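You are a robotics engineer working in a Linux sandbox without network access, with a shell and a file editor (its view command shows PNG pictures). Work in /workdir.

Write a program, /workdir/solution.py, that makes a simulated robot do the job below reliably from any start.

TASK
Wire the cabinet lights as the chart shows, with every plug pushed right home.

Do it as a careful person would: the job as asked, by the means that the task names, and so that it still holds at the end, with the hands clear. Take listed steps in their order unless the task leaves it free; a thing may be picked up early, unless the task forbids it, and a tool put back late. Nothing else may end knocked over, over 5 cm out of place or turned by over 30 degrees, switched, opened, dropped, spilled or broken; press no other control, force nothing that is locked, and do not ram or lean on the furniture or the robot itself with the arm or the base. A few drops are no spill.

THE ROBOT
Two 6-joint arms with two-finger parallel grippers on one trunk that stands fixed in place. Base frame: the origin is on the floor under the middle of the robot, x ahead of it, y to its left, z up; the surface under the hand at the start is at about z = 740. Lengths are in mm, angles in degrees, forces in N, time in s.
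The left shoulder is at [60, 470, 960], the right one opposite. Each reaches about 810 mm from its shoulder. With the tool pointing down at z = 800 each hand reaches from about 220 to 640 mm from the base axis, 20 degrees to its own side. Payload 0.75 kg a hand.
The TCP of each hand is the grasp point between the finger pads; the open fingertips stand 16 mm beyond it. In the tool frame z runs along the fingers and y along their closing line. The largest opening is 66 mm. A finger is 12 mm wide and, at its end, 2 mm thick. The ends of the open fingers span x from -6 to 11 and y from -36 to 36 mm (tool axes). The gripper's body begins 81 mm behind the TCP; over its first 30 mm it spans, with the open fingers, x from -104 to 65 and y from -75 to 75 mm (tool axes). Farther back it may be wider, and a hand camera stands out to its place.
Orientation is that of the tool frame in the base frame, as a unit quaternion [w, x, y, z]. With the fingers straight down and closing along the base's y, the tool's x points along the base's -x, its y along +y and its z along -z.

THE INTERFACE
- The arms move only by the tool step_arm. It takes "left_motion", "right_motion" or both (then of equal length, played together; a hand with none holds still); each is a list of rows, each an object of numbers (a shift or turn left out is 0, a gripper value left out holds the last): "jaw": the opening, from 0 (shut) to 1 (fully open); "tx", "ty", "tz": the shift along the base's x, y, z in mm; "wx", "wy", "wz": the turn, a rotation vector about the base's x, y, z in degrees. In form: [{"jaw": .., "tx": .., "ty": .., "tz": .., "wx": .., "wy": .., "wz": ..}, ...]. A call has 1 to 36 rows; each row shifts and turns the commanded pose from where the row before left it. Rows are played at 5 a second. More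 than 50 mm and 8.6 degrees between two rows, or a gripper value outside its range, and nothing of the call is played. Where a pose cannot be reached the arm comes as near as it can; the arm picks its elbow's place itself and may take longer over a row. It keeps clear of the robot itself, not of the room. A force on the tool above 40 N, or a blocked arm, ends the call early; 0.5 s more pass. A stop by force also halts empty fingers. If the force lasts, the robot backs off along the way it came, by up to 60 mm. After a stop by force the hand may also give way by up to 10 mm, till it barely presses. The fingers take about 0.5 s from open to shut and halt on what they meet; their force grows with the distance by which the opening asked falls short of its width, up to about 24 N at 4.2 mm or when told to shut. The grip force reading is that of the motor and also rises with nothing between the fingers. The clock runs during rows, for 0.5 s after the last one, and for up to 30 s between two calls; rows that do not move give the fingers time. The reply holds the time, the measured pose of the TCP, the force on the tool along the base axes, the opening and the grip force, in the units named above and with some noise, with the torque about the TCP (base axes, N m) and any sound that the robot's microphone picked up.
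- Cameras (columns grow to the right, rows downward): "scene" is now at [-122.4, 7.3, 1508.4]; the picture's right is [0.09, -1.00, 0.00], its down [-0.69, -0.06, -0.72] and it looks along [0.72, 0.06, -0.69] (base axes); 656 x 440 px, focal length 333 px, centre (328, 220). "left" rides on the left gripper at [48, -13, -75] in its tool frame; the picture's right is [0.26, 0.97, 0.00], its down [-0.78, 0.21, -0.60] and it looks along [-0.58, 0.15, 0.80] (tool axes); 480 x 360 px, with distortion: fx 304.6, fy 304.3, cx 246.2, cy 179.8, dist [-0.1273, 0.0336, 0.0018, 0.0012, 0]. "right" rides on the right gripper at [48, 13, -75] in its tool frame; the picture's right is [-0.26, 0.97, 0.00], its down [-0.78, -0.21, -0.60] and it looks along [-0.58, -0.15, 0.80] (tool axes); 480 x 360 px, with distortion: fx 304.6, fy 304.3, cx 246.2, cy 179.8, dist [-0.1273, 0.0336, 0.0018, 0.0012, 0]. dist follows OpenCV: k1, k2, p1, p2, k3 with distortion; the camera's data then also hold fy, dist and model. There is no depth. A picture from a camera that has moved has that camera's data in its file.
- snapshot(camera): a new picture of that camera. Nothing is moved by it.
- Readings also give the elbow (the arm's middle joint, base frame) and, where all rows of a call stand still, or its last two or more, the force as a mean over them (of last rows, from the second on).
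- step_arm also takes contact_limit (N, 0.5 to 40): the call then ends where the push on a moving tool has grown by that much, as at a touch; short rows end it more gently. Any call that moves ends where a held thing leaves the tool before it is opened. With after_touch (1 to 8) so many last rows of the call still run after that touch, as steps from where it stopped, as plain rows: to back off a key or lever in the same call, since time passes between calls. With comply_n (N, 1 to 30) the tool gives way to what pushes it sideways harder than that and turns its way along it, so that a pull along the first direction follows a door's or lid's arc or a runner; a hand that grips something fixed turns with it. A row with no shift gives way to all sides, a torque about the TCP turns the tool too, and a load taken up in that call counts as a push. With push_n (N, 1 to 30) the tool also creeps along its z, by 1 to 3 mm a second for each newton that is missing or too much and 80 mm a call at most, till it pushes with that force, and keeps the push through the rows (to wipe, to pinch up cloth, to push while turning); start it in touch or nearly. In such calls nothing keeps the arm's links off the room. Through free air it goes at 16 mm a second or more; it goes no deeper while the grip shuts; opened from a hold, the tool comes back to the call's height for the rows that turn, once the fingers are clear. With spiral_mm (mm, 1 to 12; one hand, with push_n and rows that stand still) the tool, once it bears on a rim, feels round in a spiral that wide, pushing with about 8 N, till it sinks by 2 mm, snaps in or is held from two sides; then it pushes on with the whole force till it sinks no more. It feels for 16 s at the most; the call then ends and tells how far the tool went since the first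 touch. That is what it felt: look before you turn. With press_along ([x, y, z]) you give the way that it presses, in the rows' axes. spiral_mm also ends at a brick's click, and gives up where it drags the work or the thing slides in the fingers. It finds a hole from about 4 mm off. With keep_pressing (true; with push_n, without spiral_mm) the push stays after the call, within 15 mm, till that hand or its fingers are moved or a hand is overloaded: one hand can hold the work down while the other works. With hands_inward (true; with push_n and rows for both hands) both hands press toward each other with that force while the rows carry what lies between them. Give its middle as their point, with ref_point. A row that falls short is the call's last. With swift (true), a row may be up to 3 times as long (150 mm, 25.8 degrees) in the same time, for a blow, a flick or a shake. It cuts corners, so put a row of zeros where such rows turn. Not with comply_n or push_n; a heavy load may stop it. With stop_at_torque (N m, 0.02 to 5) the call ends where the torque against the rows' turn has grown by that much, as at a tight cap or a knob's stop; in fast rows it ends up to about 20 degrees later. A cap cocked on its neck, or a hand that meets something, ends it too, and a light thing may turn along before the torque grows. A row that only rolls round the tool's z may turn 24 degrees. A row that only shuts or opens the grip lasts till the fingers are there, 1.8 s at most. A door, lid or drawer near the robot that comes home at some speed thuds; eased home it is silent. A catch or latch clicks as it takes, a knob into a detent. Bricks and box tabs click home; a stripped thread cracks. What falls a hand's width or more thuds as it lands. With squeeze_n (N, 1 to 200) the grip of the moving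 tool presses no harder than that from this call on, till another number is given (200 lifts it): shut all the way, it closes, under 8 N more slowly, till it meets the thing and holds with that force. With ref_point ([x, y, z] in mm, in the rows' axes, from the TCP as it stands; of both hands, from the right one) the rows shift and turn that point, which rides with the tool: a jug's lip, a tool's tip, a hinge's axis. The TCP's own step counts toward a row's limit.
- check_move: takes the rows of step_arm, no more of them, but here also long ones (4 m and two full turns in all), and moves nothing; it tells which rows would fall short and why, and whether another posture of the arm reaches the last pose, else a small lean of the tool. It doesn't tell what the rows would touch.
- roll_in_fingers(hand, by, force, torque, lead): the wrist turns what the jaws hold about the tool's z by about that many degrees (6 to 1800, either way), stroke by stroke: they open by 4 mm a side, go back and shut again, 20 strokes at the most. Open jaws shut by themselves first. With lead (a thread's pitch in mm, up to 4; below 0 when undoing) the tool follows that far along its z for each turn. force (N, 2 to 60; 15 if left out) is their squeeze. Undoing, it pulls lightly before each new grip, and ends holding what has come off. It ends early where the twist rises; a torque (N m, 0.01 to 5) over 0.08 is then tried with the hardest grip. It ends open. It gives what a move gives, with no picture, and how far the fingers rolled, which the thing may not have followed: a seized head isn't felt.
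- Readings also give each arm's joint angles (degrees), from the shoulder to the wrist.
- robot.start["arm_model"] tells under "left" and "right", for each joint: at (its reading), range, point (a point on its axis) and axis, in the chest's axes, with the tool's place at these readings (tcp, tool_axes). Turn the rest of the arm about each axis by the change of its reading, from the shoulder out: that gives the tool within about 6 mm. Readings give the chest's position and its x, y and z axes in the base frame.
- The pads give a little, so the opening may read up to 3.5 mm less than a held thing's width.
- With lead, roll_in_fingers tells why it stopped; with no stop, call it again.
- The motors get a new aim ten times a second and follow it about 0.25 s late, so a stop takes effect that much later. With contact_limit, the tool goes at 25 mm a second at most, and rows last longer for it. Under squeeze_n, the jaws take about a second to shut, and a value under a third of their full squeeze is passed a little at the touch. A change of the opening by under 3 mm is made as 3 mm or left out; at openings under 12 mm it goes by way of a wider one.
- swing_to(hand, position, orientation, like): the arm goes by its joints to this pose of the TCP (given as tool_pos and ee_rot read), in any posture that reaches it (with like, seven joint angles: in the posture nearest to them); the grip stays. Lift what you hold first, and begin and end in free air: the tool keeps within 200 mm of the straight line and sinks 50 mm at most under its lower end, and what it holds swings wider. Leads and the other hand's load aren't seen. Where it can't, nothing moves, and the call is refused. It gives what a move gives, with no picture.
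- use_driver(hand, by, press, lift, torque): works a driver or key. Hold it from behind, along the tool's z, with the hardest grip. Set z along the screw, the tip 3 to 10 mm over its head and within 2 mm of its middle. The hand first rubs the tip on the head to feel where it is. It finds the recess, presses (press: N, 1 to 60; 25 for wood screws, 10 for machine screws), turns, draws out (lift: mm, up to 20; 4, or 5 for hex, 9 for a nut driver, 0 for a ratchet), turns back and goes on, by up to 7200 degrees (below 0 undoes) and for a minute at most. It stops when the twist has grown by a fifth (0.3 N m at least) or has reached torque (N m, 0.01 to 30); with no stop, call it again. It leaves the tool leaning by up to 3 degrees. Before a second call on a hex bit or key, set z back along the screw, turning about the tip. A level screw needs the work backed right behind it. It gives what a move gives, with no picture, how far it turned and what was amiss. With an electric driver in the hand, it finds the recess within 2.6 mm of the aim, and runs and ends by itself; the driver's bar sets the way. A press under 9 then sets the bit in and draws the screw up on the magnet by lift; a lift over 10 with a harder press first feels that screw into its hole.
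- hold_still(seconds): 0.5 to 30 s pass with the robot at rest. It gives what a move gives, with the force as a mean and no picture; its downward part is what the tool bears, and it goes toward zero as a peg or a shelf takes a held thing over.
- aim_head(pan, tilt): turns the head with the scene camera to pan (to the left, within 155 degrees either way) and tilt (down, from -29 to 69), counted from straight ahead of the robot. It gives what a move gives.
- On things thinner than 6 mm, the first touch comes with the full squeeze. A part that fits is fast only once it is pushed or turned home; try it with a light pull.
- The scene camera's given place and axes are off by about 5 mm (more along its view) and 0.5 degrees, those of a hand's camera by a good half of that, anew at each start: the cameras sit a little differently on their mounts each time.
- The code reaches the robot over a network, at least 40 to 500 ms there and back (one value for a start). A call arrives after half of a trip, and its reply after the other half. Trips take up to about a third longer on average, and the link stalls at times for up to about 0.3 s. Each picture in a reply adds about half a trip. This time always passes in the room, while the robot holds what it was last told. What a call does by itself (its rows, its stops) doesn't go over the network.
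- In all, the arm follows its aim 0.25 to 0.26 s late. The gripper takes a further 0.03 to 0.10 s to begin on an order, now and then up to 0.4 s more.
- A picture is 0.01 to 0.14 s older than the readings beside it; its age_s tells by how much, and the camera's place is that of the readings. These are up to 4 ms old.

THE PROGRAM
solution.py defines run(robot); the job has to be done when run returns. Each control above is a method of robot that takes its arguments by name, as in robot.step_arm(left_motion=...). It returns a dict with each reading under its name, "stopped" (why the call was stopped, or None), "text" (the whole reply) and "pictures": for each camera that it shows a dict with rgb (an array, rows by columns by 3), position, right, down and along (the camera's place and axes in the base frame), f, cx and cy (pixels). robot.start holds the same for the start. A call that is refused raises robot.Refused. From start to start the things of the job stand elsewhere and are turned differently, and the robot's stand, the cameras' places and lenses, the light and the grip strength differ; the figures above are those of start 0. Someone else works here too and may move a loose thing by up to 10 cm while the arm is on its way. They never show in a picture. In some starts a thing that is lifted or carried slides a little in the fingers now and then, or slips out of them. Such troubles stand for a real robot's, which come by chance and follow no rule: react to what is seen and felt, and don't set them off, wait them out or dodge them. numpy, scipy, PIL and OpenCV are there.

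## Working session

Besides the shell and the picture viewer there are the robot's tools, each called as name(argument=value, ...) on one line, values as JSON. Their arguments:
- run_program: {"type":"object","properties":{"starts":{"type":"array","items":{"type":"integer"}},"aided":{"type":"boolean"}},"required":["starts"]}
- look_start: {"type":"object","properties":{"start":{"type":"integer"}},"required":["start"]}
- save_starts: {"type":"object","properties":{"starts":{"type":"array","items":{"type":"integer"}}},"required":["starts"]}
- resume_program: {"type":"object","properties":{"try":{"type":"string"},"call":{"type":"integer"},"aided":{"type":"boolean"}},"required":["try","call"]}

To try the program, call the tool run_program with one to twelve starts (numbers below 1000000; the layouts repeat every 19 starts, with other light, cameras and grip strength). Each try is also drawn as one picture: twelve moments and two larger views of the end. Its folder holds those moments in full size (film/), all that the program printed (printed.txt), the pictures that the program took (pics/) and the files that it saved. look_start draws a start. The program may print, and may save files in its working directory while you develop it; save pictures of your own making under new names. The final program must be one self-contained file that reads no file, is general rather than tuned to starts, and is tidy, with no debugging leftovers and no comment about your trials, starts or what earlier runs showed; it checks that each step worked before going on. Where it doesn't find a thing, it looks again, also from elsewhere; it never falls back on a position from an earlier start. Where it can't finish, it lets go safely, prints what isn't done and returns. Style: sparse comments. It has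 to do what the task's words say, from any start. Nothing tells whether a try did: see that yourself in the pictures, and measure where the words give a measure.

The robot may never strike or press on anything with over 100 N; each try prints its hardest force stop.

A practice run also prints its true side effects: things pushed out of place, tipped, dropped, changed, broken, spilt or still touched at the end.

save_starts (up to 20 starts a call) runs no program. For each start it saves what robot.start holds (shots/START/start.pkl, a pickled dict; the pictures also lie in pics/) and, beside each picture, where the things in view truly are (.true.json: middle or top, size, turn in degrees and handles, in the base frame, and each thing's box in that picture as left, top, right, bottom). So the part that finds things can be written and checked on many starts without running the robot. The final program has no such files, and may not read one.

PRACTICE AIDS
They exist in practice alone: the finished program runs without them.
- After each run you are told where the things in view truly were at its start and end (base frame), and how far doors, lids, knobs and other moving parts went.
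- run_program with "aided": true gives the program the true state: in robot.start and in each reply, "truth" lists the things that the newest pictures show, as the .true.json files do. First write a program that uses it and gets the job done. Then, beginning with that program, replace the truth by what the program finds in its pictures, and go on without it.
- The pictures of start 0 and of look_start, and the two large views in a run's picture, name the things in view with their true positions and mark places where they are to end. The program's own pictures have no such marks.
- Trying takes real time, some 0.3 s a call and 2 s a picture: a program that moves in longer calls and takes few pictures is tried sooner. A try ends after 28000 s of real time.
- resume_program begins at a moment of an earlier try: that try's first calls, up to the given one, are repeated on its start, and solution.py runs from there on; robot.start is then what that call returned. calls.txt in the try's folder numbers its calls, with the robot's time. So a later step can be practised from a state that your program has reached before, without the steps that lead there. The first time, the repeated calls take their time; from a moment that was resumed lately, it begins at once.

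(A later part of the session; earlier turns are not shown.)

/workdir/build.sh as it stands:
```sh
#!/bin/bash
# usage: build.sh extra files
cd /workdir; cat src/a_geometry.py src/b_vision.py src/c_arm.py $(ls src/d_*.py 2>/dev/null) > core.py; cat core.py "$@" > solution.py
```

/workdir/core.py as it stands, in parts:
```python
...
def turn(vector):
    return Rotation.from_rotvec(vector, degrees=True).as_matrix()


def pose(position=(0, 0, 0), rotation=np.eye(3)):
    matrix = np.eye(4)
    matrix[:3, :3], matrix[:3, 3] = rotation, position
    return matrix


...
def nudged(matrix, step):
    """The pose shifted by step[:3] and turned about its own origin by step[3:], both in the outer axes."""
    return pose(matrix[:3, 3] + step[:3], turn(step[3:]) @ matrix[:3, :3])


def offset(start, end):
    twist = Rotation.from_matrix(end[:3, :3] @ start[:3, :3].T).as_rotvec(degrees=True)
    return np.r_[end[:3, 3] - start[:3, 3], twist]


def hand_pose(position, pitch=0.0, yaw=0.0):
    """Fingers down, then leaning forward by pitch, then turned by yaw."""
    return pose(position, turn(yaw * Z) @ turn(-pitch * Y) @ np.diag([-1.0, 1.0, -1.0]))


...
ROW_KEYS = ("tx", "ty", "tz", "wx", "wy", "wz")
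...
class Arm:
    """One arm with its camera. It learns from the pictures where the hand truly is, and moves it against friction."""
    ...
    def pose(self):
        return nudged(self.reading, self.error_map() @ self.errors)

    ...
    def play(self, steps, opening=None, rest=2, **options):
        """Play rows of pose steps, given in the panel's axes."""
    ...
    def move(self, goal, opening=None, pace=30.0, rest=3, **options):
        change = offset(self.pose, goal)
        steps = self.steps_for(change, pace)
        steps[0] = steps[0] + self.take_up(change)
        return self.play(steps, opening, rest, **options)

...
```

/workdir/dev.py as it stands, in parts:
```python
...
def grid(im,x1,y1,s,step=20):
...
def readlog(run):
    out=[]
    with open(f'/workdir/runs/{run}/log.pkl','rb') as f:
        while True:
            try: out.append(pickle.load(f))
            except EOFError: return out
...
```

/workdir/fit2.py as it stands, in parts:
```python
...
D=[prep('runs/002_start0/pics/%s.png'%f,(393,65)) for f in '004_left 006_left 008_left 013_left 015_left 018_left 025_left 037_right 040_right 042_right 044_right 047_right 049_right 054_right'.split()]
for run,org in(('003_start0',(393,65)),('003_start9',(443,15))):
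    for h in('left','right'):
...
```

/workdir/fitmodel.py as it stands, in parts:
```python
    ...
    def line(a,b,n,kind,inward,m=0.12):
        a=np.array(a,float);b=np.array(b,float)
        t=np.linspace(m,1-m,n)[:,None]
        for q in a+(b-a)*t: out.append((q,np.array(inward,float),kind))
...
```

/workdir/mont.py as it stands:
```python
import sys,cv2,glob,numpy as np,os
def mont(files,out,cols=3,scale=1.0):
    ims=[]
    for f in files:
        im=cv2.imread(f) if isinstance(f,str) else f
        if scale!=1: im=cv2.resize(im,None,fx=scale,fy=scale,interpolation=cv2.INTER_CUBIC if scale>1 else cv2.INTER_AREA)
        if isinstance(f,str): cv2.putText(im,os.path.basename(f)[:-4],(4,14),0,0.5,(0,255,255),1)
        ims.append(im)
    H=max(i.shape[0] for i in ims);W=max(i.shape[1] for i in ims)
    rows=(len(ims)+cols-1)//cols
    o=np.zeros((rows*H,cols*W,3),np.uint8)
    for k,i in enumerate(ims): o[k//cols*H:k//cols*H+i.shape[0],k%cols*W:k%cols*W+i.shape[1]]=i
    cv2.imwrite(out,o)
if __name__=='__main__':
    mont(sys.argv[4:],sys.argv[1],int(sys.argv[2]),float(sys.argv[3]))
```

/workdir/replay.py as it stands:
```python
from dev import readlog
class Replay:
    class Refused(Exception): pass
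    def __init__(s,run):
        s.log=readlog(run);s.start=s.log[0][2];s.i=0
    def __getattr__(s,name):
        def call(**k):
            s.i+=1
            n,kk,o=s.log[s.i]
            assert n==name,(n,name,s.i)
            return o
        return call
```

```bash
cd /workdir; python3 -c "
from dev import *
L=readlog('004_start0')
for i,(n,k,o) in enumerate(L):
    if 28<i<58 or i>85: print(i,n,o.get('left_tool_pos'),o.get('left_mean force'),k.get('camera',''))
"
cat > exp3.py <<'E'
def run(robot):
    def show(o,tag):
        print(tag,o['left_tool_pos'],o['left_ee_rot'],o.get('left_mean force'),o['stopped'],[l for l in o['text'].split('\n') if not l.startswith(('left','right','chest','head','time'))])
    def tr():
        robot.snapshot(camera='left')
        o=robot.snapshot(camera='scene');print([(t['centre'],t['yaw'],t['tilt']) for t in o['truth'] if 'plug' in t['name'] and t['centre'][0]<380])
    print(robot.start.keys())
    tr()
    for n in (10,18,24,30):
        o=robot.step_arm(left_motion=[{'tx':0}]*15,push_n=n,press_along=[1,0,0]);show(o,n);tr()
    o=robot.step_arm(left_motion=[{'tx':0}]*15,push_n=30,press_along=[1,0,0],spiral_mm=2);show(o,'sp');tr()
    o=robot.step_arm(left_motion=[{'tx':0}]*15,push_n=30,press_along=[1,0,0],comply_n=2);show(o,'co');tr()
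E
cp exp3.py solution.py
```

```text
29 step_arm [283.2, 316.4, 785.3] [1.55, -0.54, 4.03] 
30 snapshot None None left
31 step_arm [289.8, 316.8, 785.1] [-5.15, 2.85, 1.67] 
32 step_arm [289.5, 314.8, 787.4] [0.1, 1.37, -6.46] 
33 step_arm [288.7, 318.8, 786.1] [4.29, -4.78, -5.11] 
34 step_arm [288.8, 316.3, 787.0] [-2.84, 3.41, 1.4] 
35 step_arm [290.5, 318.4, 786.3] [-5.01, 3.09, 1.96] 
36 snapshot None None left
37 step_arm [286.5, 316.5, 786.6] [5.64, -2.9, -4.9] 
38 step_arm [291.4, 317.0, 786.6] [-4.58, 2.0, 2.86] 
39 step_arm [288.1, 316.7, 786.1] [4.76, -2.63, -5.47] 
40 step_arm [291.6, 315.0, 788.0] [0.27, 1.77, -5.62] 
41 step_arm [286.8, 316.1, 786.2] [2.1, -0.48, -0.07] 
42 step_arm [296.3, 317.7, 786.1] [-5.47, 2.35, 3.54] 
43 step_arm [297.0, 317.1, 786.2] [-5.99, 3.33, 1.07] 
44 snapshot None None left
45 step_arm [307.8, 318.1, 784.4] [-13.1, 1.74, 3.63] 
46 step_arm [316.4, 317.6, 782.8] [-22.33, 4.6, 8.56] 
47 snapshot None None left
48 step_arm [316.8, 317.7, 782.7] [-25.17, 4.52, 8.35] 
49 step_arm [317.3, 317.8, 782.4] [-31.66, 4.91, 13.86] 
50 step_arm [318.0, 318.2, 782.0] [-34.82, 4.48, 17.24] 
51 snapshot None None left
52 step_arm [318.0, 318.1, 781.9] [-16.43, -1.14, 16.24] 
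53 step_arm [324.0, 317.9, 783.3] [-3.17, 0.36, 0.88] 
54 snapshot None None left
55 step_arm [316.7, 315.4, 851.5] [0.16, 0.25, -6.38] 
56 snapshot None None left
57 snapshot None None scene
86 snapshot None None left
87 step_arm [299.9, 126.2, 784.8] [3.67, -6.65, -2.73] 
88 step_arm [302.6, 128.0, 784.6] [2.71, -7.96, -3.49] 
89 step_arm [300.5, 126.7, 785.1] [-2.79, 4.98, 1.01] 
90 step_arm [299.6, 127.5, 784.2] [1.18, -1.94, 2.5] 
91 step_arm [302.5, 126.4, 785.2] [-4.51, 4.48, 3.01] 
92 snapshot None None left
93 step_arm [300.7, 125.5, 785.9] [-3.43, 5.71, 1.7] 
94 step_arm [301.4, 126.6, 784.7] [-0.37, -2.2, 3.57] 
95 step_arm [299.9, 127.3, 784.0] [-0.69, 1.42, 3.36] 
96 step_arm [302.3, 125.4, 784.9] [-3.95, 4.05, 3.36] 
97 step_arm [299.7, 127.9, 784.0] [3.26, -5.37, -3.39] 
98 step_arm [305.7, 125.4, 784.8] [-5.43, 5.04, 3.58] 
99 step_arm [308.3, 126.8, 783.5] [-7.04, 5.47, 2.67] 
100 snapshot None None left
101 step_arm [309.1, 127.2, 782.7] [-2.05, -3.35, -3.07] 
102 step_arm [313.7, 126.9, 782.2] [-17.21, 10.37, 4.92] 
103 snapshot None None left
104 step_arm [314.5, 126.9, 782.4] [-21.21, 12.89, 9.07] 
105 step_arm [314.8, 126.6, 782.3] [-25.0, 15.55, 10.88] 
106 step_arm [315.2, 126.5, 781.9] [-28.27, 16.43, 13.19] 
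107 snapshot None None left
108 step_arm [315.1, 126.3, 781.7] [-14.79, 2.26, 13.18] 
109 step_arm [323.7, 128.4, 782.3] [-5.52, 1.33, 3.18] 
110 snapshot None None left
111 step_arm [313.1, 124.8, 847.2] [0.5, 0.41, -5.66] 
112 snapshot None None left
113 snapshot None None scene
114 step_arm [399.1, 68.5, 961.3] [-8.56, 9.46, -2.69] 
115 snapshot None None left
```

resume_program(try="004_start0", call=45, aided=true)

```text
start 0: the program ran to its end; ended at 104 s after 20 calls; force stops 1, the hardest at 40 N; side effects: cl black0 a is still touched; cl panel is still touched; picture: runs/005_start0/film.png
truly, at the start (base frame, mm): black lead middle [463.0, 350.0, 761.0]; black plug middle [562.0, 390.0, 764.0], turned -90.0 degrees; black plug middle [562.0, 310.0, 764.0], turned -90.0 degrees; black lead middle [463.0, 205.0, 761.0]; black plug middle [562.0, 245.0, 764.0], turned -90.0 degrees; black plug middle [562.0, 165.0, 764.0], turned -90.0 degrees; white lead middle [463.0, 60.0, 761.0]; white plug middle [554.0, 100.0, 764.0], turned -90.0 degrees; white plug middle [554.0, 20.0, 764.0], turned -90.0 degrees; white lead middle [463.0, -85.0, 761.0]; white plug middle [554.0, -45.0, 764.0], turned -90.0 degrees; white plug middle [554.0, -125.0, 764.0], turned -90.0 degrees; white lead middle [463.0, -230.0, 761.0]; white plug middle [554.0, -190.0, 764.0], turned -90.0 degrees; white plug middle [554.0, -270.0, 764.0], turned -90.0 degrees; light panel middle [403.0, 60.0, 762.0], turned -90.0 degrees
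truly, at the end (base frame, mm): black lead middle [523.0, 353.0, 777.0]; black plug middle [470.0, 324.0, 771.0], turned -100.0 degrees; black plug middle [647.0, 259.0, 764.0], turned 46.0 degrees; black lead middle [574.0, 187.0, 761.0]; black plug middle [679.0, 207.0, 764.0], turned -100.0 degrees; black plug middle [664.0, 128.0, 764.0], turned -102.0 degrees; white lead middle [546.0, 44.0, 761.0]; white plug middle [644.0, 66.0, 764.0], turned -100.0 degrees; white plug middle [628.0, -12.0, 764.0], turned -102.0 degrees; white lead middle [518.0, -98.0, 761.0]; white plug middle [615.0, -76.0, 764.0], turned -101.0 degrees; white plug middle [600.0, -155.0, 764.0], turned -101.0 degrees; white lead middle [490.0, -240.0, 761.0]; white plug middle [587.0, -218.0, 764.0], turned -101.0 degrees; white plug middle [571.0, -297.0, 764.0], turned -101.0 degrees; light panel middle [489.0, 56.0, 762.0], turned -101.0 degrees
dict_keys(['stopped', 'text', 'time_s', 'left_tool_pos', 'left_ee_rot', 'left_ft_force', 'left_mean force', 'left_moment', 'left_opening', 'left_grasp_force', 'left_joint angles', 'left_elbow', 'right_tool_pos', 'right_ee_rot', 'right_ft_force', 'right_mean force', 'right_moment', 'right_opening', 'right_grasp_force', 'right_joint angles', 'right_elbow', "left joints allow a turn about the tool's z of", 'chest position', 'chest axes', 'head pan, tilt', 'truth', 'pictures', 'arm_model'])
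[([319.0, 320.0, 772.0], -91.0, 88)]
10 [314.2, 318.0, 783.9] [0.098, 0.018, 0.995, -0.007] [-14.58, 2.77, 4.37] None []
[([325.0, 320.0, 771.0], -90.0, 89)]
18 [316.6, 318.4, 782.5] [0.091, 0.019, 0.996, -0.004] [-23.85, 2.05, 9.54] None []
[([326.0, 320.0, 771.0], -90.0, 91)]
24 [317.6, 318.3, 781.9] [0.088, 0.019, 0.996, -0.003] [-30.78, 2.94, 16.57] None []
[([327.0, 320.0, 770.0], -90.0, 91)]
30 [330.0, 320.0, 779.8] [0.079, 0.021, 0.997, 0.001] [-31.75, 3.59, 15.07] stopped in row 13 (left hand): the force on the tool passed its limit at 40 N (the readings are from after the stop); the commanded pose is now the measured one ['stops so far: 1, the hardest at 40 N', 'stopped in row 13 (left hand): the force on the tool passed its limit at 40 N (the readings are from after the stop); the commanded pose is now the measured one']
[([334.0, 322.0, 771.0], -91.0, 91)]
sp [393.1, 324.5, 780.4] [0.084, 0.051, 0.995, -0.006] [-17.6, 1.45, 3.87] None ['the left tool went since the first touch: [61.7, 3.6, 0.4]', 'stops so far: 1, the hardest at 40 N']
[]
co [467.7, 323.9, 781.0] [0.103, 0.084, 0.991, -0.012] [-22.29, 5.19, -0.46] None ['stops so far: 1, the hardest at 40 N']
[]
```

```bash
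cd /workdir; ls runs/005_start0/pics/*left.png; cat > z1.py <<'E'
import cv2,numpy as np,glob
from mont import mont
ims=[]
for f in sorted(glob.glob('runs/005_start0/pics/*left.png')):
    x,y=190,130
    im=cv2.imread(f)[y:y+150,x:x+100].astype(np.float32)
    im=(np.clip(im/255,0,1)**0.6*255).astype(np.uint8)
    im=cv2.resize(im,None,fx=4,fy=4,interpolation=cv2.INTER_CUBIC);cv2.putText(im,f[-12:-4],(4,14),0,0.5,(0,255,255),1);ims.append(im)
mont(ims[-8:],'v/m.png',4)
E
python3 z1.py
```

```text
runs/005_start0/pics/058_left.png
runs/005_start0/pics/061_left.png
runs/005_start0/pics/064_left.png
runs/005_start0/pics/067_left.png
runs/005_start0/pics/070_left.png
runs/005_start0/pics/074_left.png
runs/005_start0/pics/077_left.png
```

View /workdir/v/m.png

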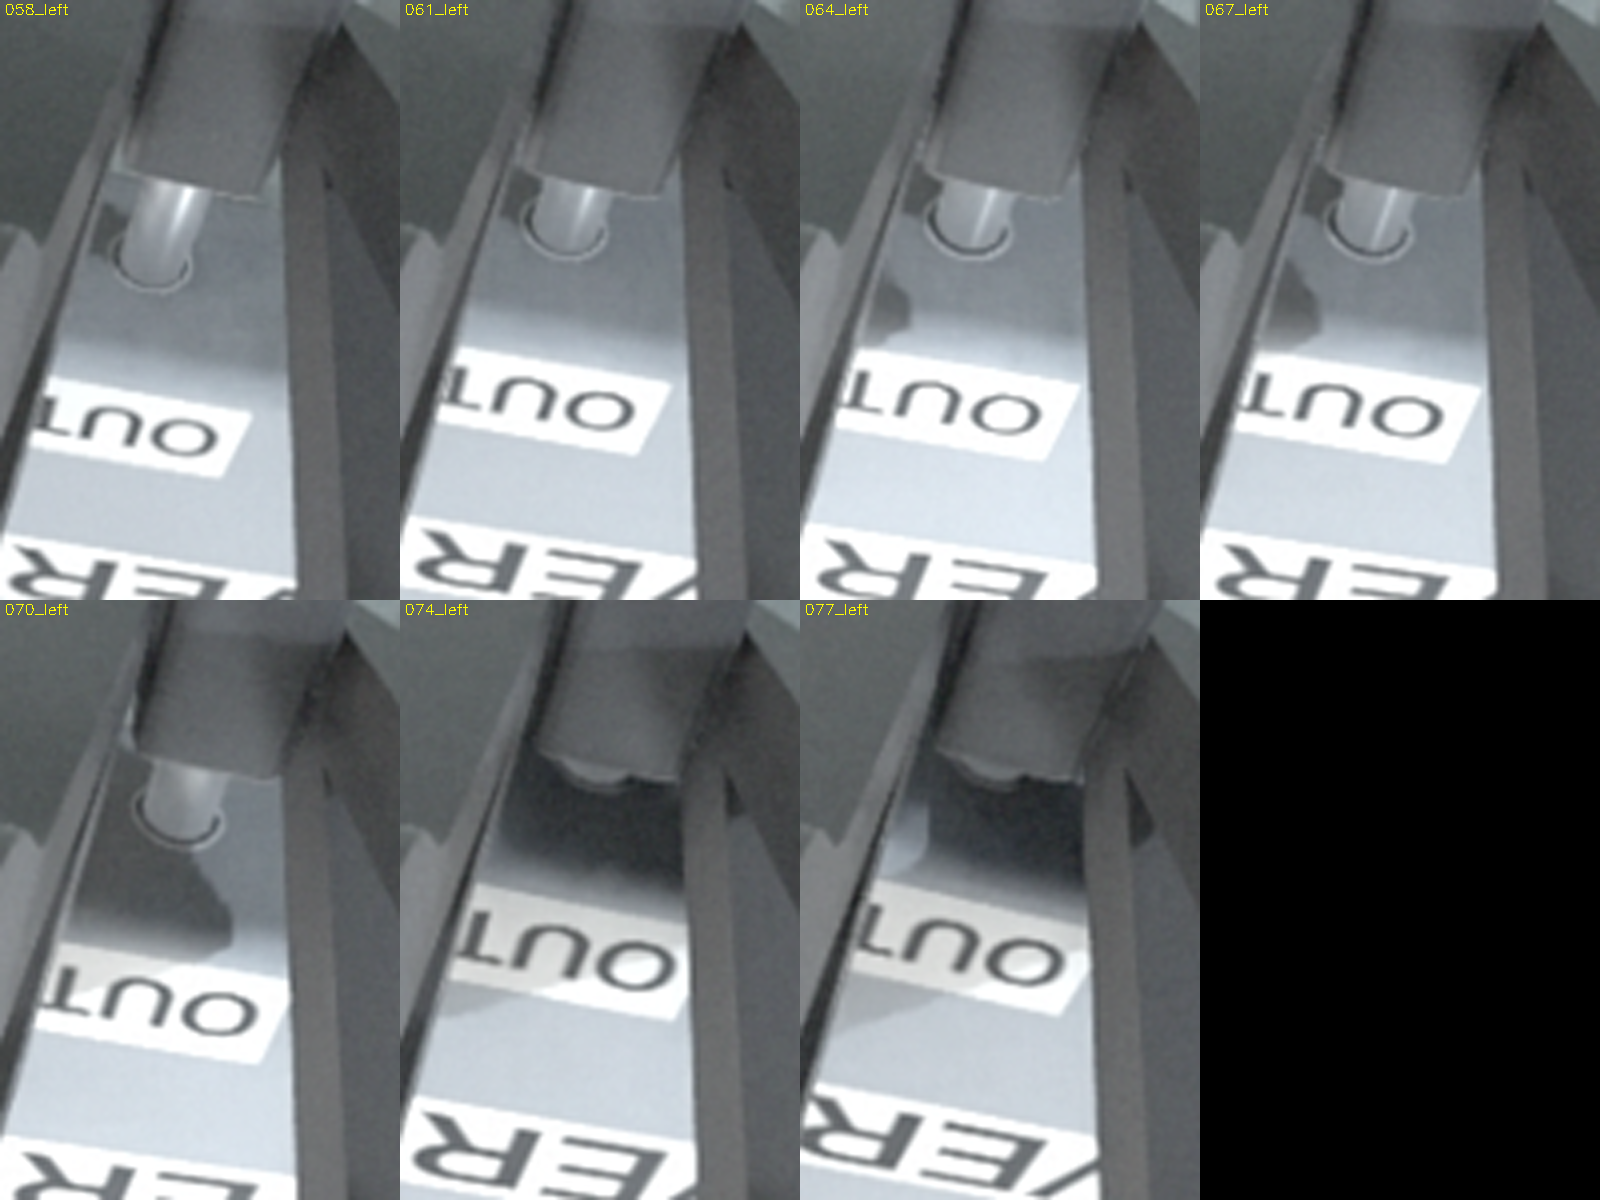

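```bash
cd /workdir; cat > k1.py <<'E'
from core import *
from dev import readlog
from replay import Replay
import matplotlib; matplotlib.use('Agg'); import matplotlib.pyplot as plt
np.set_printoptions(precision=2,suppress=True,linewidth=200)
fig,ax=plt.subplots(3,6,figsize=(20,11))
for r,run in enumerate(('004_start0','003_start0','003_start9')):
    R=Replay(run);L=R.log
    a=Arm(R,'left',np.eye(4));aim=a.reading;D=[];T=[]
    for n,k,o in L[1:]:
        if n!='step_arm' or 'left_motion' not in k: continue
        for row in k['left_motion']: aim=nudged(aim,np.array([row.get(q,0.) for q in ROW_KEYS]))
        a.reply=o
        if o['stopped']: print('stop',run);break
        J=a.jacobian;dq=np.linalg.solve(J,offset(a.reading,aim))
        tau=-(J[:3].T@a.force/1000*180/np.pi+J[3:].T@np.array(o['left_moment']))
        D.append(dq);T.append(tau)
    D=np.array(D);T=np.array(T)
    for j in range(6):
        ax[r,j].scatter(D[:,j],T[:,j],c=np.arange(len(D)),s=12);ax[r,j].grid()
    print(run,np.array([np.polyfit(D[:,j],T[:,j],1) for j in range(6)]).T)
plt.tight_layout();plt.savefig('v/m.png',dpi=80)
E
python3 k1.py
```

```text
Traceback (most recent call last):
  File "/workdir/k1.py", line 4, in <module>
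    import matplotlib; matplotlib.use('Agg'); import matplotlib.pyplot as plt
    ^^^^^^^^^^^^^^^^^
ModuleNotFoundError: No module named 'matplotlib'
```

```bash
cd /workdir; cat > plot.py <<'E'
import cv2,numpy as np
def scatter(series,w=330,h=280,title=''):
    im=np.full((h,w,3),255,np.uint8)
    xs=np.concatenate([s[0] for s in series]);ys=np.concatenate([s[1] for s in series])
    x0,x1,y0,y1=xs.min(),xs.max()+1e-9,ys.min(),ys.max()+1e-9
    f=lambda x,y:(int(10+(x-x0)/(x1-x0)*(w-20)),int(h-20-(y-y0)/(y1-y0)*(h-40)))
    cv2.line(im,f(0,y0),f(0,y1),(200,200,200));cv2.line(im,f(x0,0),f(x1,0),(200,200,200))
    for s,c in zip(series,[(255,0,0),(0,0,255),(0,160,0),(0,0,0),(200,0,200)]*3):
        for x,y in zip(*s[:2]): cv2.circle(im,f(x,y),2,c,-1)
    cv2.putText(im,f'{title} x {x0:.2f}..{x1:.2f} y {y0:.2f}..{y1:.2f}',(4,12),0,0.42,(0,0,0),1)
    cv2.rectangle(im,(0,0),(w-1,h-1),(0,0,0))
    return im
E
python3 - <<'E'
s=open('/workdir/k1.py').read()
s=s.replace("import matplotlib; matplotlib.use('Agg'); import matplotlib.pyplot as plt","from plot import scatter\nfrom mont import mont").replace("fig,ax=plt.subplots(3,6,figsize=(20,11))","ims=[]").replace("ax[r,j].scatter(D[:,j],T[:,j],c=np.arange(len(D)),s=12);ax[r,j].grid()","ims.append(scatter([(D[:,j],T[:,j])],title=str(j)))").replace("plt.tight_layout();plt.savefig('v/m.png',dpi=80)","mont(ims,'v/m.png',6)")
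open('/workdir/k1.py','w').write(s)
E
python3 k1.py
```

```text
004_start0 [[ 1.86  0.78  2.32  0.21  0.86  0.02]
 [ 0.16 -0.01  1.77 -0.21 -0.58 -0.01]]
003_start0 [[ 0.91  0.25  4.54 -0.11 -1.53  0.  ]
 [ 0.21 -0.29  2.78  0.06  0.28 -0.01]]
003_start9 [[ 1.09  0.22  3.9  -0.17 -1.03 -0.01]
 [ 0.19 -0.39  2.64  0.06  0.05 -0.01]]
```

View /workdir/v/m.png

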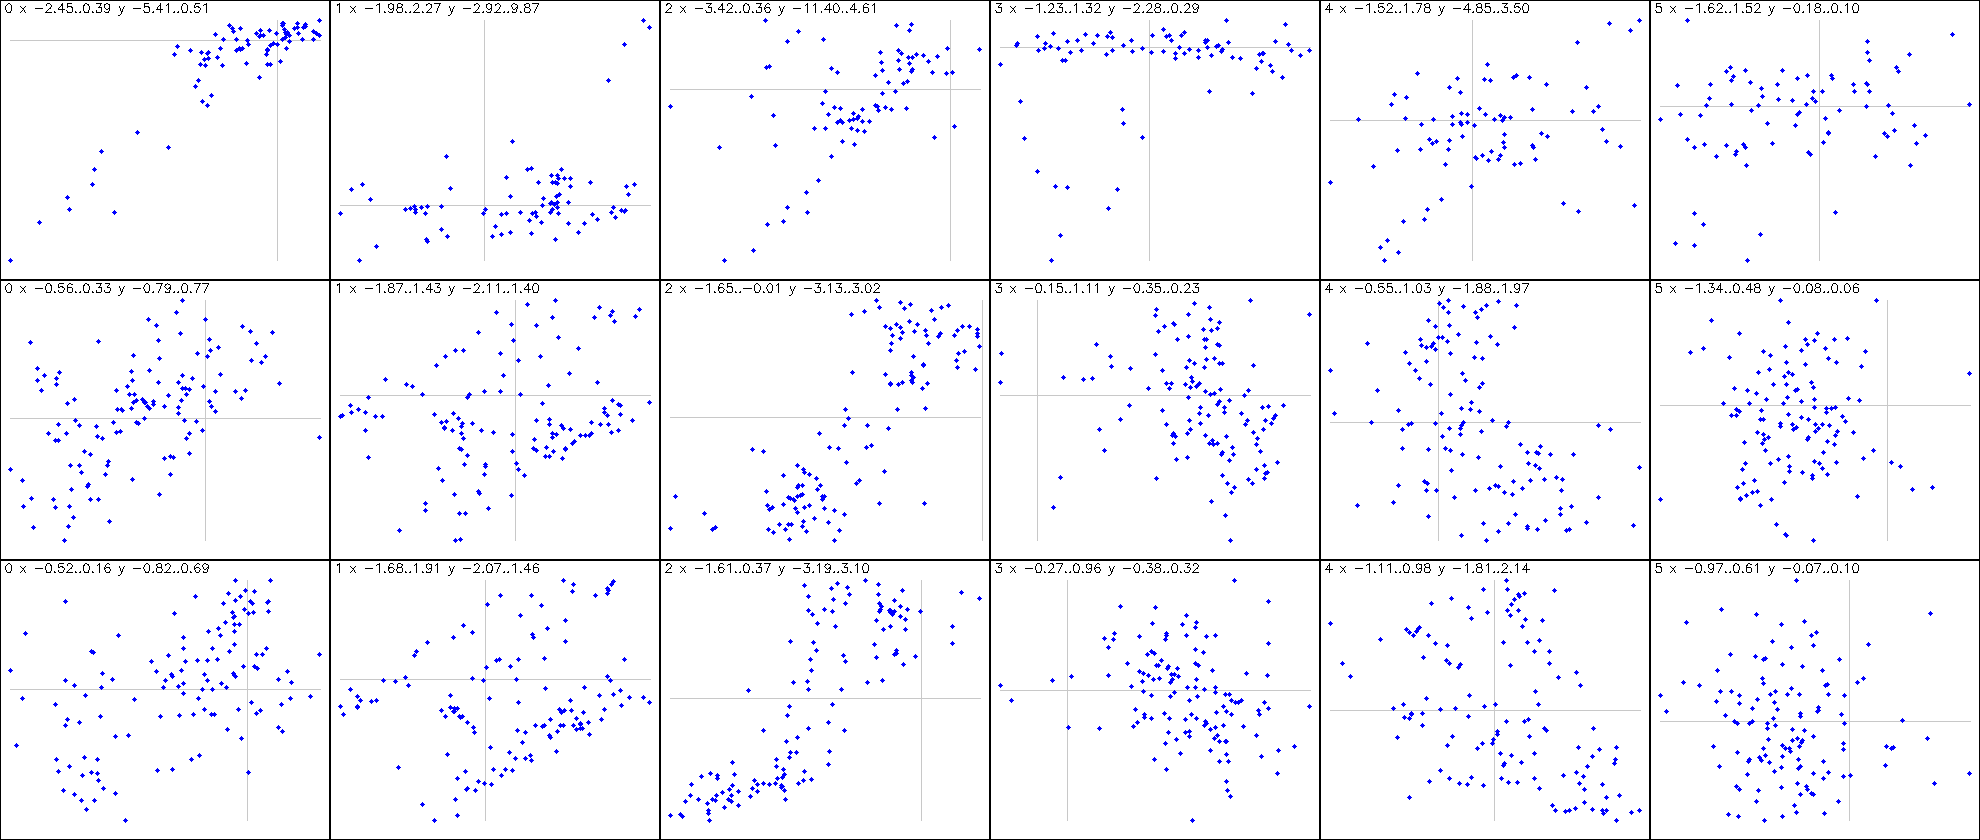

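```bash
cd /workdir; cat > k2.py <<'E'
from core import *
from replay import Replay
from plot import scatter
from mont import mont
np.set_printoptions(precision=2,suppress=True,linewidth=200)
ims=[]
for r,run in enumerate(('004_start0','003_start0','003_start9')):
    R=Replay(run);L=R.log
    a=Arm(R,'left',np.eye(4));D=[];T=[];last=None
    for i,(n,k,o) in enumerate(L[1:],1):
        if n!='step_arm' or 'left_motion' not in k: continue
        step=sum(np.array([row.get(q,0.) for q in ROW_KEYS]) for row in k['left_motion'])
        before=a.reading;a.reply=o
        J=a.jacobian;moved=offset(before,a.reading);dq=np.linalg.solve(J,step-moved)
        tau=-(J[:3].T@a.force/1000*180/np.pi+J[3:].T@np.array(o['left_moment']))
        if last is not None and np.linalg.norm(moved[:3])<12:
            D.append(dq);T.append(tau-last)
            if r==0 and (42<i<54 or 98<i<110): print(i,'dq',dq,'mv',np.linalg.solve(J,moved),'dtau',tau-last,'tau',tau)
        last=tau
    D=np.array(D);T=np.array(T)
    for j in range(6): ims.append(scatter([(D[:,j],T[:,j])],title=str(j)))
    print(run,np.array([np.polyfit(D[:,j],T[:,j],1) for j in range(6)]).T)
mont(ims,'v/m.png',6)
E
python3 k2.py
```

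```text
43 dq [ 0.25  0.03 -0.15 -1.7   0.51  1.95] mv [-0.49  0.15 -0.49  2.78  0.5  -3.57] dtau [ 0.06 -0.53 -0.56  0.02  0.05  0.03] tau [-0.19 -0.67 -2.73 -0.13 -0.99  0.03]
45 dq [-0.16 -0.22 -0.28 -0.36 -0.1   0.22] mv [-1.06  1.44 -1.82 -1.06  0.57 -0.36] dtau [-1.41 -0.11 -1.78 -0.44 -0.54 -0.03] tau [-1.59 -0.78 -4.52 -0.58 -1.53 -0.01]
46 dq [-0.69 -0.37 -0.51  0.79 -0.24 -1.32] mv [-0.91  1.31 -1.85  0.97  0.84 -1.19] dtau [-0.67 -0.18 -3.39 -0.23 -1.56  0.03] tau [-2.27 -0.96 -7.9  -0.81 -3.08  0.02]
48 dq [-0.34  0.14 -0.24  0.14 -0.27 -0.34] mv [-0.02  0.14 -0.28  0.18  0.45 -0.33] dtau [-0.47 -0.52 -1.14 -0.15 -0.44  0.02] tau [-2.73 -1.47 -9.05 -0.96 -3.52  0.04]
49 dq [-0.09  0.09 -0.17 -0.88 -0.26  0.72] mv [-0.27  0.2  -0.36  1.18  0.44 -1.37] dtau [-0.83  0.53 -1.72 -0.37 -0.9  -0.05] tau [ -3.56  -0.95 -10.77  -1.33  -4.42  -0.01]
50 dq [-0.23  0.11 -0.34  0.22  0.03 -0.44] mv [-0.13  0.17 -0.19  0.07  0.16 -0.2 ] dtau [-0.6   0.46 -0.63 -0.18 -0.42  0.  ] tau [ -4.16  -0.49 -11.4   -1.51  -4.85  -0.  ]
52 dq [ 0.92 -0.89  1.57 -0.27 -0.58  0.77] mv [ 0.16  0.04 -0.   -0.62  0.02  1.19] dtau [ 1.53  2.39  7.69  0.53  2.69 -0.12] tau [-2.63  1.91 -3.71 -0.97 -2.16 -0.12]
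53 dq [ 0.35  0.03  0.11  2.12  1.09 -1.55] mv [-0.35 -0.03 -0.11 -2.12 -1.09  1.55] dtau [ 2.31 -2.36  2.36  0.78  1.51  0.08] tau [-0.32 -0.45 -1.35 -0.2  -0.65 -0.05]
99 dq [-0.06 -0.16  0.18 -0.56 -0.01  0.28] mv [-0.52  0.56 -0.87  0.84  1.12 -1.18] dtau [-0.54 -0.25 -0.37 -0.14  0.14  0.05] tau [-1.14 -0.12 -2.63 -0.47 -1.21  0.04]
101 dq [ 0.16 -1.57  0.37 -0.77 -0.46  0.37] mv [ 0.66 -0.08  0.79 -3.43 -1.07  3.06] dtau [-0.21 -1.19  2.34 -0.19  1.35 -0.18] tau [-1.35 -1.31 -0.29 -0.66  0.14 -0.15]
102 dq [-1.08  1.36 -0.77 -0.05 -0.12 -0.57] mv [-0.44  0.54 -0.92  0.03  0.61 -0.45] dtau [-1.83  0.4  -5.8  -0.86 -2.87  0.01] tau [-3.17 -0.91 -6.09 -1.53 -2.73 -0.14]
104 dq [-0.25  0.11 -0.14 -0.08 -0.19 -0.29] mv [-0.11  0.09 -0.26  0.21  0.3  -0.21] dtau [-0.69  1.   -0.81 -0.2  -0.71 -0.02] tau [-3.87  0.1  -6.9  -1.73 -3.43 -0.16]
105 dq [-0.27  0.01  0.02 -0.39 -0.41  0.19] mv [-0.1   0.19 -0.42  0.52  0.52 -0.68] dtau [-0.63  0.03 -1.33 -0.29 -0.74 -0.  ] tau [-4.49  0.12 -8.23 -2.02 -4.18 -0.16]
106 dq [-0.27  0.11 -0.29 -0.08  0.11 -0.  ] mv [-0.09  0.1  -0.11  0.21  0.01 -0.49] dtau [-0.92  0.44 -0.59 -0.27 -0.41  0.04] tau [-5.41  0.56 -8.82 -2.28 -4.58 -0.12]
108 dq [ 0.96 -0.64  1.15  0.06 -0.27  0.53] mv [ 0.14  0.03  0.05 -0.44 -0.08  0.95] dtau [ 1.16  2.85  7.37  0.79  2.99 -0.05] tau [-4.25  3.42 -1.45 -1.49 -1.59 -0.18]
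109 dq [ 0.8  -0.05  0.    1.6   0.83 -0.43] mv [-0.8   0.05 -0.   -1.6  -0.83  0.43] dtau [ 2.75 -2.95  0.33  1.    0.9   0.18] tau [-1.5   0.46 -1.12 -0.5  -0.69  0.  ]
004_start0 [[ 1.53  0.21  5.    0.09  0.04 -0.01]
 [-0.02  0.14  0.15 -0.01  0.05 -0.  ]]
003_start0 [[ 0.61 -0.16  3.59 -0.08 -1.7   0.  ]
 [-0.02  0.04  0.03  0.    0.06 -0.  ]]
003_start9 [[ 0.35 -0.13  3.95 -0.16 -1.69 -0.03]
 [-0.01  0.05  0.06  0.    0.08 -0.  ]]
```

View /workdir/v/m.png

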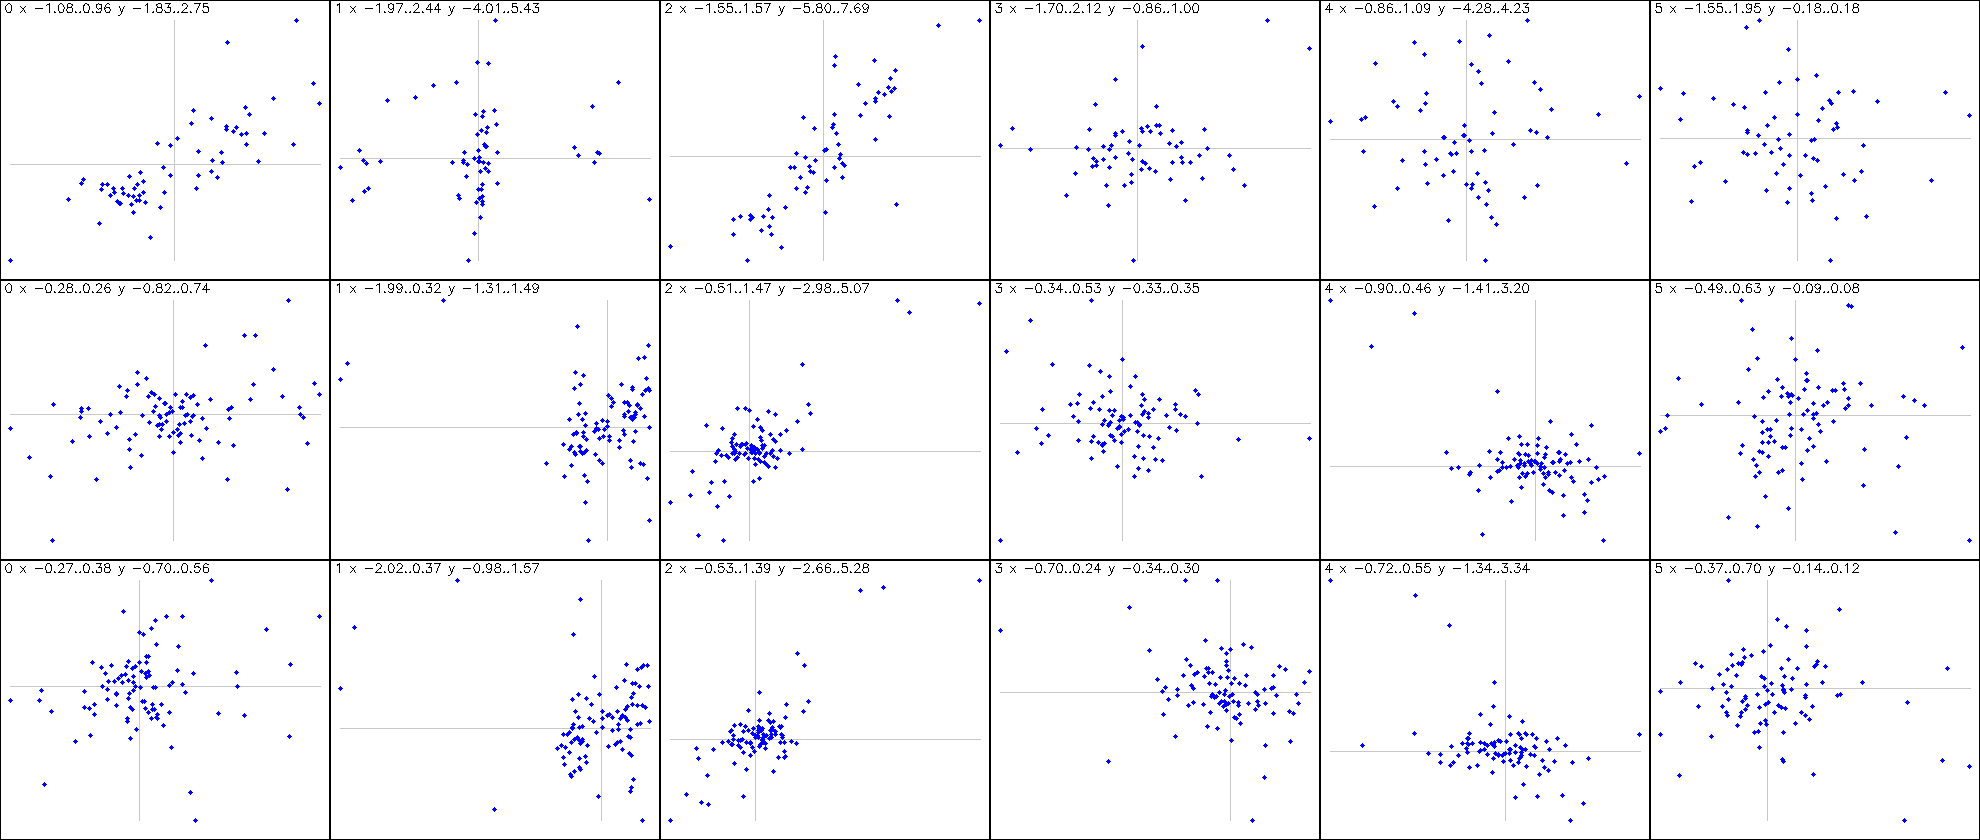

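```bash
cd /workdir; cat > k3.py <<'E'
from core import *
from replay import Replay
np.set_printoptions(precision=2,suppress=True,linewidth=200)
R=Replay('004_start0');L=R.log
a=Arm(R,'left',np.eye(4))
print(a.model)
for i in range(30,54):
    n,k,o=L[i]
    if n!='step_arm': continue
    q=a.angles;b=a.reading;a.reply=o
    step=sum(np.array([row.get(q,0.) for q in ROW_KEYS]) for row in k['left_motion'])
    print(i,'cmd',step,'mv',offset(b,a.reading),'dq',a.angles-q,'F',a.force,o['left_moment'])
print(a.angles);print(a.jacobian)
E
python3 k3.py
```

```text
{'at': [31.63, 3.9, 0.0, 98.35, -0.05, 78.37, 31.62], 'range': [[-175.0, 175.0], [-104.0, 70.0], [0.0, 0.0], [2.0, 178.0], [-175.0, 175.0], [-105.0, 126.0], [-175.0, 175.0]], 'point': [[60.0, 470.0, -48.0], [60.0, 470.0, 0.0], [60.0, 470.0, 0.0], [128.0, 428.1, 295.3], [294.4, 325.7, 252.8], [377.6, 274.4, 231.6], [376.7, 275.1, 126.9]], 'axis': [[0.0, 0.0, -1.0], [0.5244, 0.8515, 0.0], [0.0, 0.0, 0.0], [0.5244, 0.8515, 0.0], [-0.8321, 0.5124, 0.2122], [0.5245, 0.8514, 0.0008], [0.0088, -0.0064, 0.9999]], 'slides': [False, False, False, False, False, False, False], 'tcp': [375.9, 275.7, 31.9], 'tool_axes': [[-1.0, -0.0005, 0.008], [-0.0005, 1.0, 0.0064], [-0.008, 0.0064, -0.9999]]}
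31 cmd [10.91 -0.29  2.98 -0.15  0.43  0.6 ] mv [ -86.     40.8  -206.9    -2.06  -12.29   -1.75] dq [  6.2   4.6  46.3 -19.5 -61.1  22.6] F [-5.15  2.85  1.67] [-0.18, -0.11, -0.06]
32 cmd [ 1.64 -5.18  8.92 -0.76 -1.07 -0.87] mv [-0.3  -2.    2.3   0.63  0.22 -0.51] dq [ 0.5 -0.3 -0.6  0.8  1.5 -0.9] F [ 0.1   1.37 -6.46] [-0.2, -0.14, -0.04]
33 cmd [-2.76  7.24 -3.23 -0.27  0.33  0.78] mv [-0.8   4.   -1.3  -0.5   0.13  0.41] dq [-0.9 -0.1  0.8  0.6 -1.1 -0.9] F [ 4.29 -4.78 -5.11] [0.18, 0.11, 0.04]
34 cmd [-0.27 -3.69 -4.88  0.96  0.56 -0.77] mv [ 0.1  -2.5   0.9   0.29 -0.59 -0.65] dq [ 0.9  0.  -0.2 -2.2  0.2  2.3] F [-2.84  3.41  1.4 ] [-0.12, -0.04, 0.02]
35 cmd [ 1.42  3.05 -0.8  -0.23  0.58  1.17] mv [ 1.7   2.1  -0.7  -0.42  0.83  0.87] dq [-1.2  0.2 -0.3  3.1  0.2 -3.2] F [-5.01  3.09  1.96] [-0.14, -0.16, -0.05]
37 cmd [-2.85 -3.58  5.87 -0.41 -1.35 -0.89] mv [-4.   -1.9   0.3   0.5  -0.6  -0.52] dq [ 1.4 -0.3  0.5 -2.5  0.   3.2] F [ 5.64 -2.9  -4.9 ] [0.11, 0.09, 0.09]
38 cmd [ 4.95  1.66 -5.39  0.11  0.97  0.99] mv [ 4.9   0.5   0.   -0.41  0.03  0.65] dq [-0.9  0.3 -0.6  0.9 -0.1 -1.1] F [-4.58  2.    2.86] [0.23, 0.15, -0.06]
39 cmd [-5.33 -0.91  5.31 -0.17 -0.32 -0.88] mv [-3.3  -0.3  -0.5  -0.2   0.57 -0.26] dq [ 0.1 -0.1  0.3  1.5  0.  -1.4] F [ 4.76 -2.63 -5.47] [-0.13, -0.09, -0.06]
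40 cmd [ 6.47 -3.29  2.91 -0.07 -1.13 -0.13] mv [ 3.5  -1.7   1.9   0.14 -0.7  -0.32] dq [ 0.3  0.  -0.5 -1.5  0.2  1.2] F [ 0.27  1.77 -5.62] [-0.25, -0.13, -0.02]
41 cmd [-10.36   7.69 -11.29   1.36   1.98   0.21] mv [-4.8   1.1  -1.8   0.44  0.46  0.27] dq [ 0.5  0.   0.5 -0.4  0.3  1.1] F [ 2.1  -0.48 -0.07] [-0.2, -0.17, -0.07]
42 cmd [14.21 -2.11  2.78 -1.18 -0.86  0.58] mv [ 9.5   1.6  -0.1  -0.38 -0.46  0.31] dq [-1.7  0.7 -1.   0.6 -0.5 -1.9] F [-5.47  2.35  3.54] [0.11, 0.07, 0.03]
43 cmd [ 1.25  0.28  0.37  0.42  0.52 -0.26] mv [ 0.7  -0.6   0.1  -0.17  0.69 -0.49] dq [-0.4  0.  -0.4  2.4  0.4 -3.1] F [-5.99  3.33  1.07] [-0.19, -0.12, -0.06]
45 cmd [14.11 -0.    0.26  0.44 -0.8  -0.11] mv [10.8   1.   -1.8   0.7  -0.24 -0.16] dq [-1.2  1.5 -1.8 -0.7  0.6 -0.9] F [-13.1    1.74   3.63] [-0.25, -0.1, -0.04]
46 cmd [14.65 -1.62  1.93 -0.57 -0.36  0.76] mv [ 8.6  -0.5  -1.6   0.17  0.34  0.7 ] dq [-0.9  1.3 -1.8  0.7  0.7 -0.9] F [-22.33   4.6    8.56] [-0.16, -0.16, -0.05]
48 cmd [ 3. -0. -0.  0.  0.  0.] mv [ 0.4   0.1  -0.1   0.24  0.22 -0.09] dq [-0.1  0.2 -0.3  0.7  0.5 -0.9] F [-25.17   4.52   8.35] [-0.16, -0.12, -0.07]
49 cmd [ 3. -0. -0.  0.  0.  0.] mv [ 0.5   0.1  -0.3   0.01  0.47 -0.  ] dq [-0.2  0.2 -0.3  0.6  0.4 -0.8] F [-31.66   4.91  13.86] [-0.21, 0.04, -0.03]
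50 cmd [ 3. -0. -0.  0.  0.  0.] mv [ 0.7   0.4  -0.4   0.12  0.11  0.01] dq [-0.1  0.2 -0.3  0.4  0.2 -0.5] F [-34.82   4.48  17.24] [-0.18, 0.17, -0.03]
52 cmd [-9.  0.  0.  0.  0.  0.] mv [ 0.   -0.1  -0.1   0.07 -0.11  0.47] dq [ 0.2  0.   0.1 -0.9 -0.1  1.5] F [-16.43  -1.14  16.24] [0.22, 0.61, 0.16]
53 cmd [0. 0. 0. 0. 0. 0.] mv [ 6.   -0.2   1.4  -0.34 -1.38 -0.14] dq [-0.4  0.  -0.2 -1.7 -1.   1.2] F [-3.17  0.36  0.88] [0.12, 0.18, 0.07]
[ 33.7  12.3 138.5 -17.1  19.7  48.2]
[[-2.65 -2.57 -6.64 -0.87 -2.22  0.  ]
 [-4.61  1.71  4.43 -0.77  2.64  0.  ]
 [-0.   -5.31 -3.17 -0.17 -0.5   0.  ]
 [ 0.    0.55  0.55 -0.41  0.74 -0.2 ]
 [ 0.    0.83  0.83  0.27  0.65  0.02]
 [-1.    0.    0.    0.87  0.14  0.98]]
```

```bash
cd /workdir; cat > k4.py <<'E'
from core import *
from replay import Replay
np.set_printoptions(precision=2,suppress=True,linewidth=200)
for run in ('004_start0','003_start0','003_start9'):
    R=Replay(run);L=R.log
    a=Arm(R,'left',np.eye(4));rows=[];last=None
    for i,(n,k,o) in enumerate(L[1:],1):
        if n!='step_arm' or 'left_motion' not in k: continue
        step=sum(np.array([row.get(q,0.) for q in ROW_KEYS]) for row in k['left_motion'])
        before=a.reading;q0=a.angles;J0=a.jacobian;a.reply=o
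        J=(a.jacobian+J0)/2;moved=offset(before,a.reading);dq=np.linalg.solve(J,step-moved)
        W=np.r_[a.force,o['left_moment']]
        if last is not None and np.linalg.norm(moved[:3])<12: rows.append((J,dq,W-last,i))
        last=W
    for name in ('lin','full','d.02','d.05','d.1','d.2'):
        A=[];b=[]
        for J,dq,dW,i in rows:
            Jm=np.r_[J[:3]*180/np.pi/1000,J[3:]]
            if name=='lin': P=np.linalg.pinv(Jm[:3].T)
            elif name=='full': P=np.linalg.inv(Jm.T)[:3]
            else: P=(np.linalg.inv(Jm@Jm.T+float(name[1:])**2*np.eye(6))@Jm)[:3]
            A.append(-P*dq);b.append(dW[:3])
        A=np.concatenate(A);b=np.concatenate(b);K=np.linalg.lstsq(A,b,rcond=None)[0]
        print(run,name,K,'res',(A@K-b).reshape(-1,3).std(0),b.reshape(-1,3).std(0))
E
python3 k4.py
```

```text
004_start0 lin [    1.67     0.95     6.       5.6      3.79 -4629.79] res [4.43 3.87 2.89] [8.3  6.1  4.45]
004_start0 full [ 1.95  1.26  1.56  0.59  0.43 -0.47] res [5.35 4.15 2.83] [8.3  6.1  4.45]
004_start0 d.02 [ 1.97  1.3   1.67  0.59  0.45 -0.47] res [5.29 4.09 2.81] [8.3  6.1  4.45]
004_start0 d.05 [ 2.09  1.44  2.19  0.61  0.5  -0.5 ] res [5.07 3.88 2.76] [8.3  6.1  4.45]
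004_start0 d.1 [ 2.44  1.72  3.44  0.64  0.7  -0.59] res [4.87 3.77 2.69] [8.3  6.1  4.45]
004_start0 d.2 [ 3.47  2.43  6.42  0.74  1.44 -0.9 ] res [4.96 4.05 2.68] [8.3  6.1  4.45]
003_start0 lin [    0.37     1.01     4.6      4.14     0.38 -9709.62] res [1.12 1.75 0.99] [1.94 3.08 0.96]
003_start0 full [ 1.09  1.58  1.24  0.76  0.29 -0.47] res [1.06 1.6  0.62] [1.94 3.08 0.96]
003_start0 d.02 [ 1.1   1.59  1.27  0.76  0.3  -0.47] res [1.06 1.6  0.62] [1.94 3.08 0.96]
003_start0 d.05 [ 1.12  1.65  1.42  0.76  0.35 -0.47] res [1.06 1.61 0.63] [1.94 3.08 0.96]
003_start0 d.1 [ 1.18  1.85  1.95  0.74  0.53 -0.49] res [1.06 1.62 0.66] [1.94 3.08 0.96]
003_start0 d.2 [ 1.38  2.5   4.07  0.62  1.12 -0.5 ] res [1.1  1.68 0.72] [1.94 3.08 0.96]
003_start9 lin [  0.77   0.97   4.56  -0.77   0.25 955.45] res [1.14 1.72 0.95] [1.9  3.03 0.93]
003_start9 full [ 0.76  1.49  1.47  0.38  0.42 -0.12] res [1.01 1.44 0.6 ] [1.9  3.03 0.93]
003_start9 d.02 [ 0.76  1.5   1.5   0.39  0.43 -0.11] res [1.01 1.44 0.6 ] [1.9  3.03 0.93]
003_start9 d.05 [ 0.76  1.57  1.67  0.43  0.49 -0.1 ] res [1.01 1.45 0.61] [1.9  3.03 0.93]
003_start9 d.1 [ 0.77  1.78  2.24  0.57  0.69 -0.04] res [1.02 1.46 0.65] [1.9  3.03 0.93]
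003_start9 d.2 [0.81 2.46 4.48 1.3  1.33 0.24] res [1.06 1.53 0.72] [1.9  3.03 0.93]
```

```bash
cd /workdir; cat > exp3.py <<'E'
np.set_printoptions(precision=2,suppress=True,linewidth=200)
def run(robot):
    B=pose((-340,-70,-758))
    def show(o,tag,s='left'):
        print(tag,o['time_s'],o[s+'_tool_pos'],o[s+'_ee_rot'],o.get(s+'_mean force'),o[s+'_moment'],[l for l in o['text'].split('\n') if not l.startswith(('left','right','chest','head','time'))])
    def tr():
        robot.snapshot(camera='left')
        o=robot.snapshot(camera='scene');print('   ',[(t['centre'],t['yaw'],t['tilt']) for t in o['truth'] if ('plug' in t['name'] and t['centre'][0]<380) or 'panel' in t['name']])
    R=Arm(robot,'right',B)
    g=pose((-70,20,60),turn(30*X)@hand_pose((0,0,0))[:3,:3])
    R.move(g,0);print(offset(g,R.pose));g[2,3]=30;R.move(g)
    show(R.play([],rest=20,push_n=25,press_along=[0,0,-1],keep_pressing=True),'hold','right')
    tr()
    for n in (10,15,20,25,30):
        o=robot.step_arm(left_motion=[{'tx':0}]*15,push_n=n,press_along=[1,0,0],comply_n=1);show(o,n);tr()
    show(o,'hold','right')
    o=robot.step_arm(left_motion=[{'tx':0}]*15,push_n=30,press_along=[1,0,0],spiral_mm=2);show(o,'sp');tr()
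E
./build.sh exp3.py
```

```text
(no output)
```

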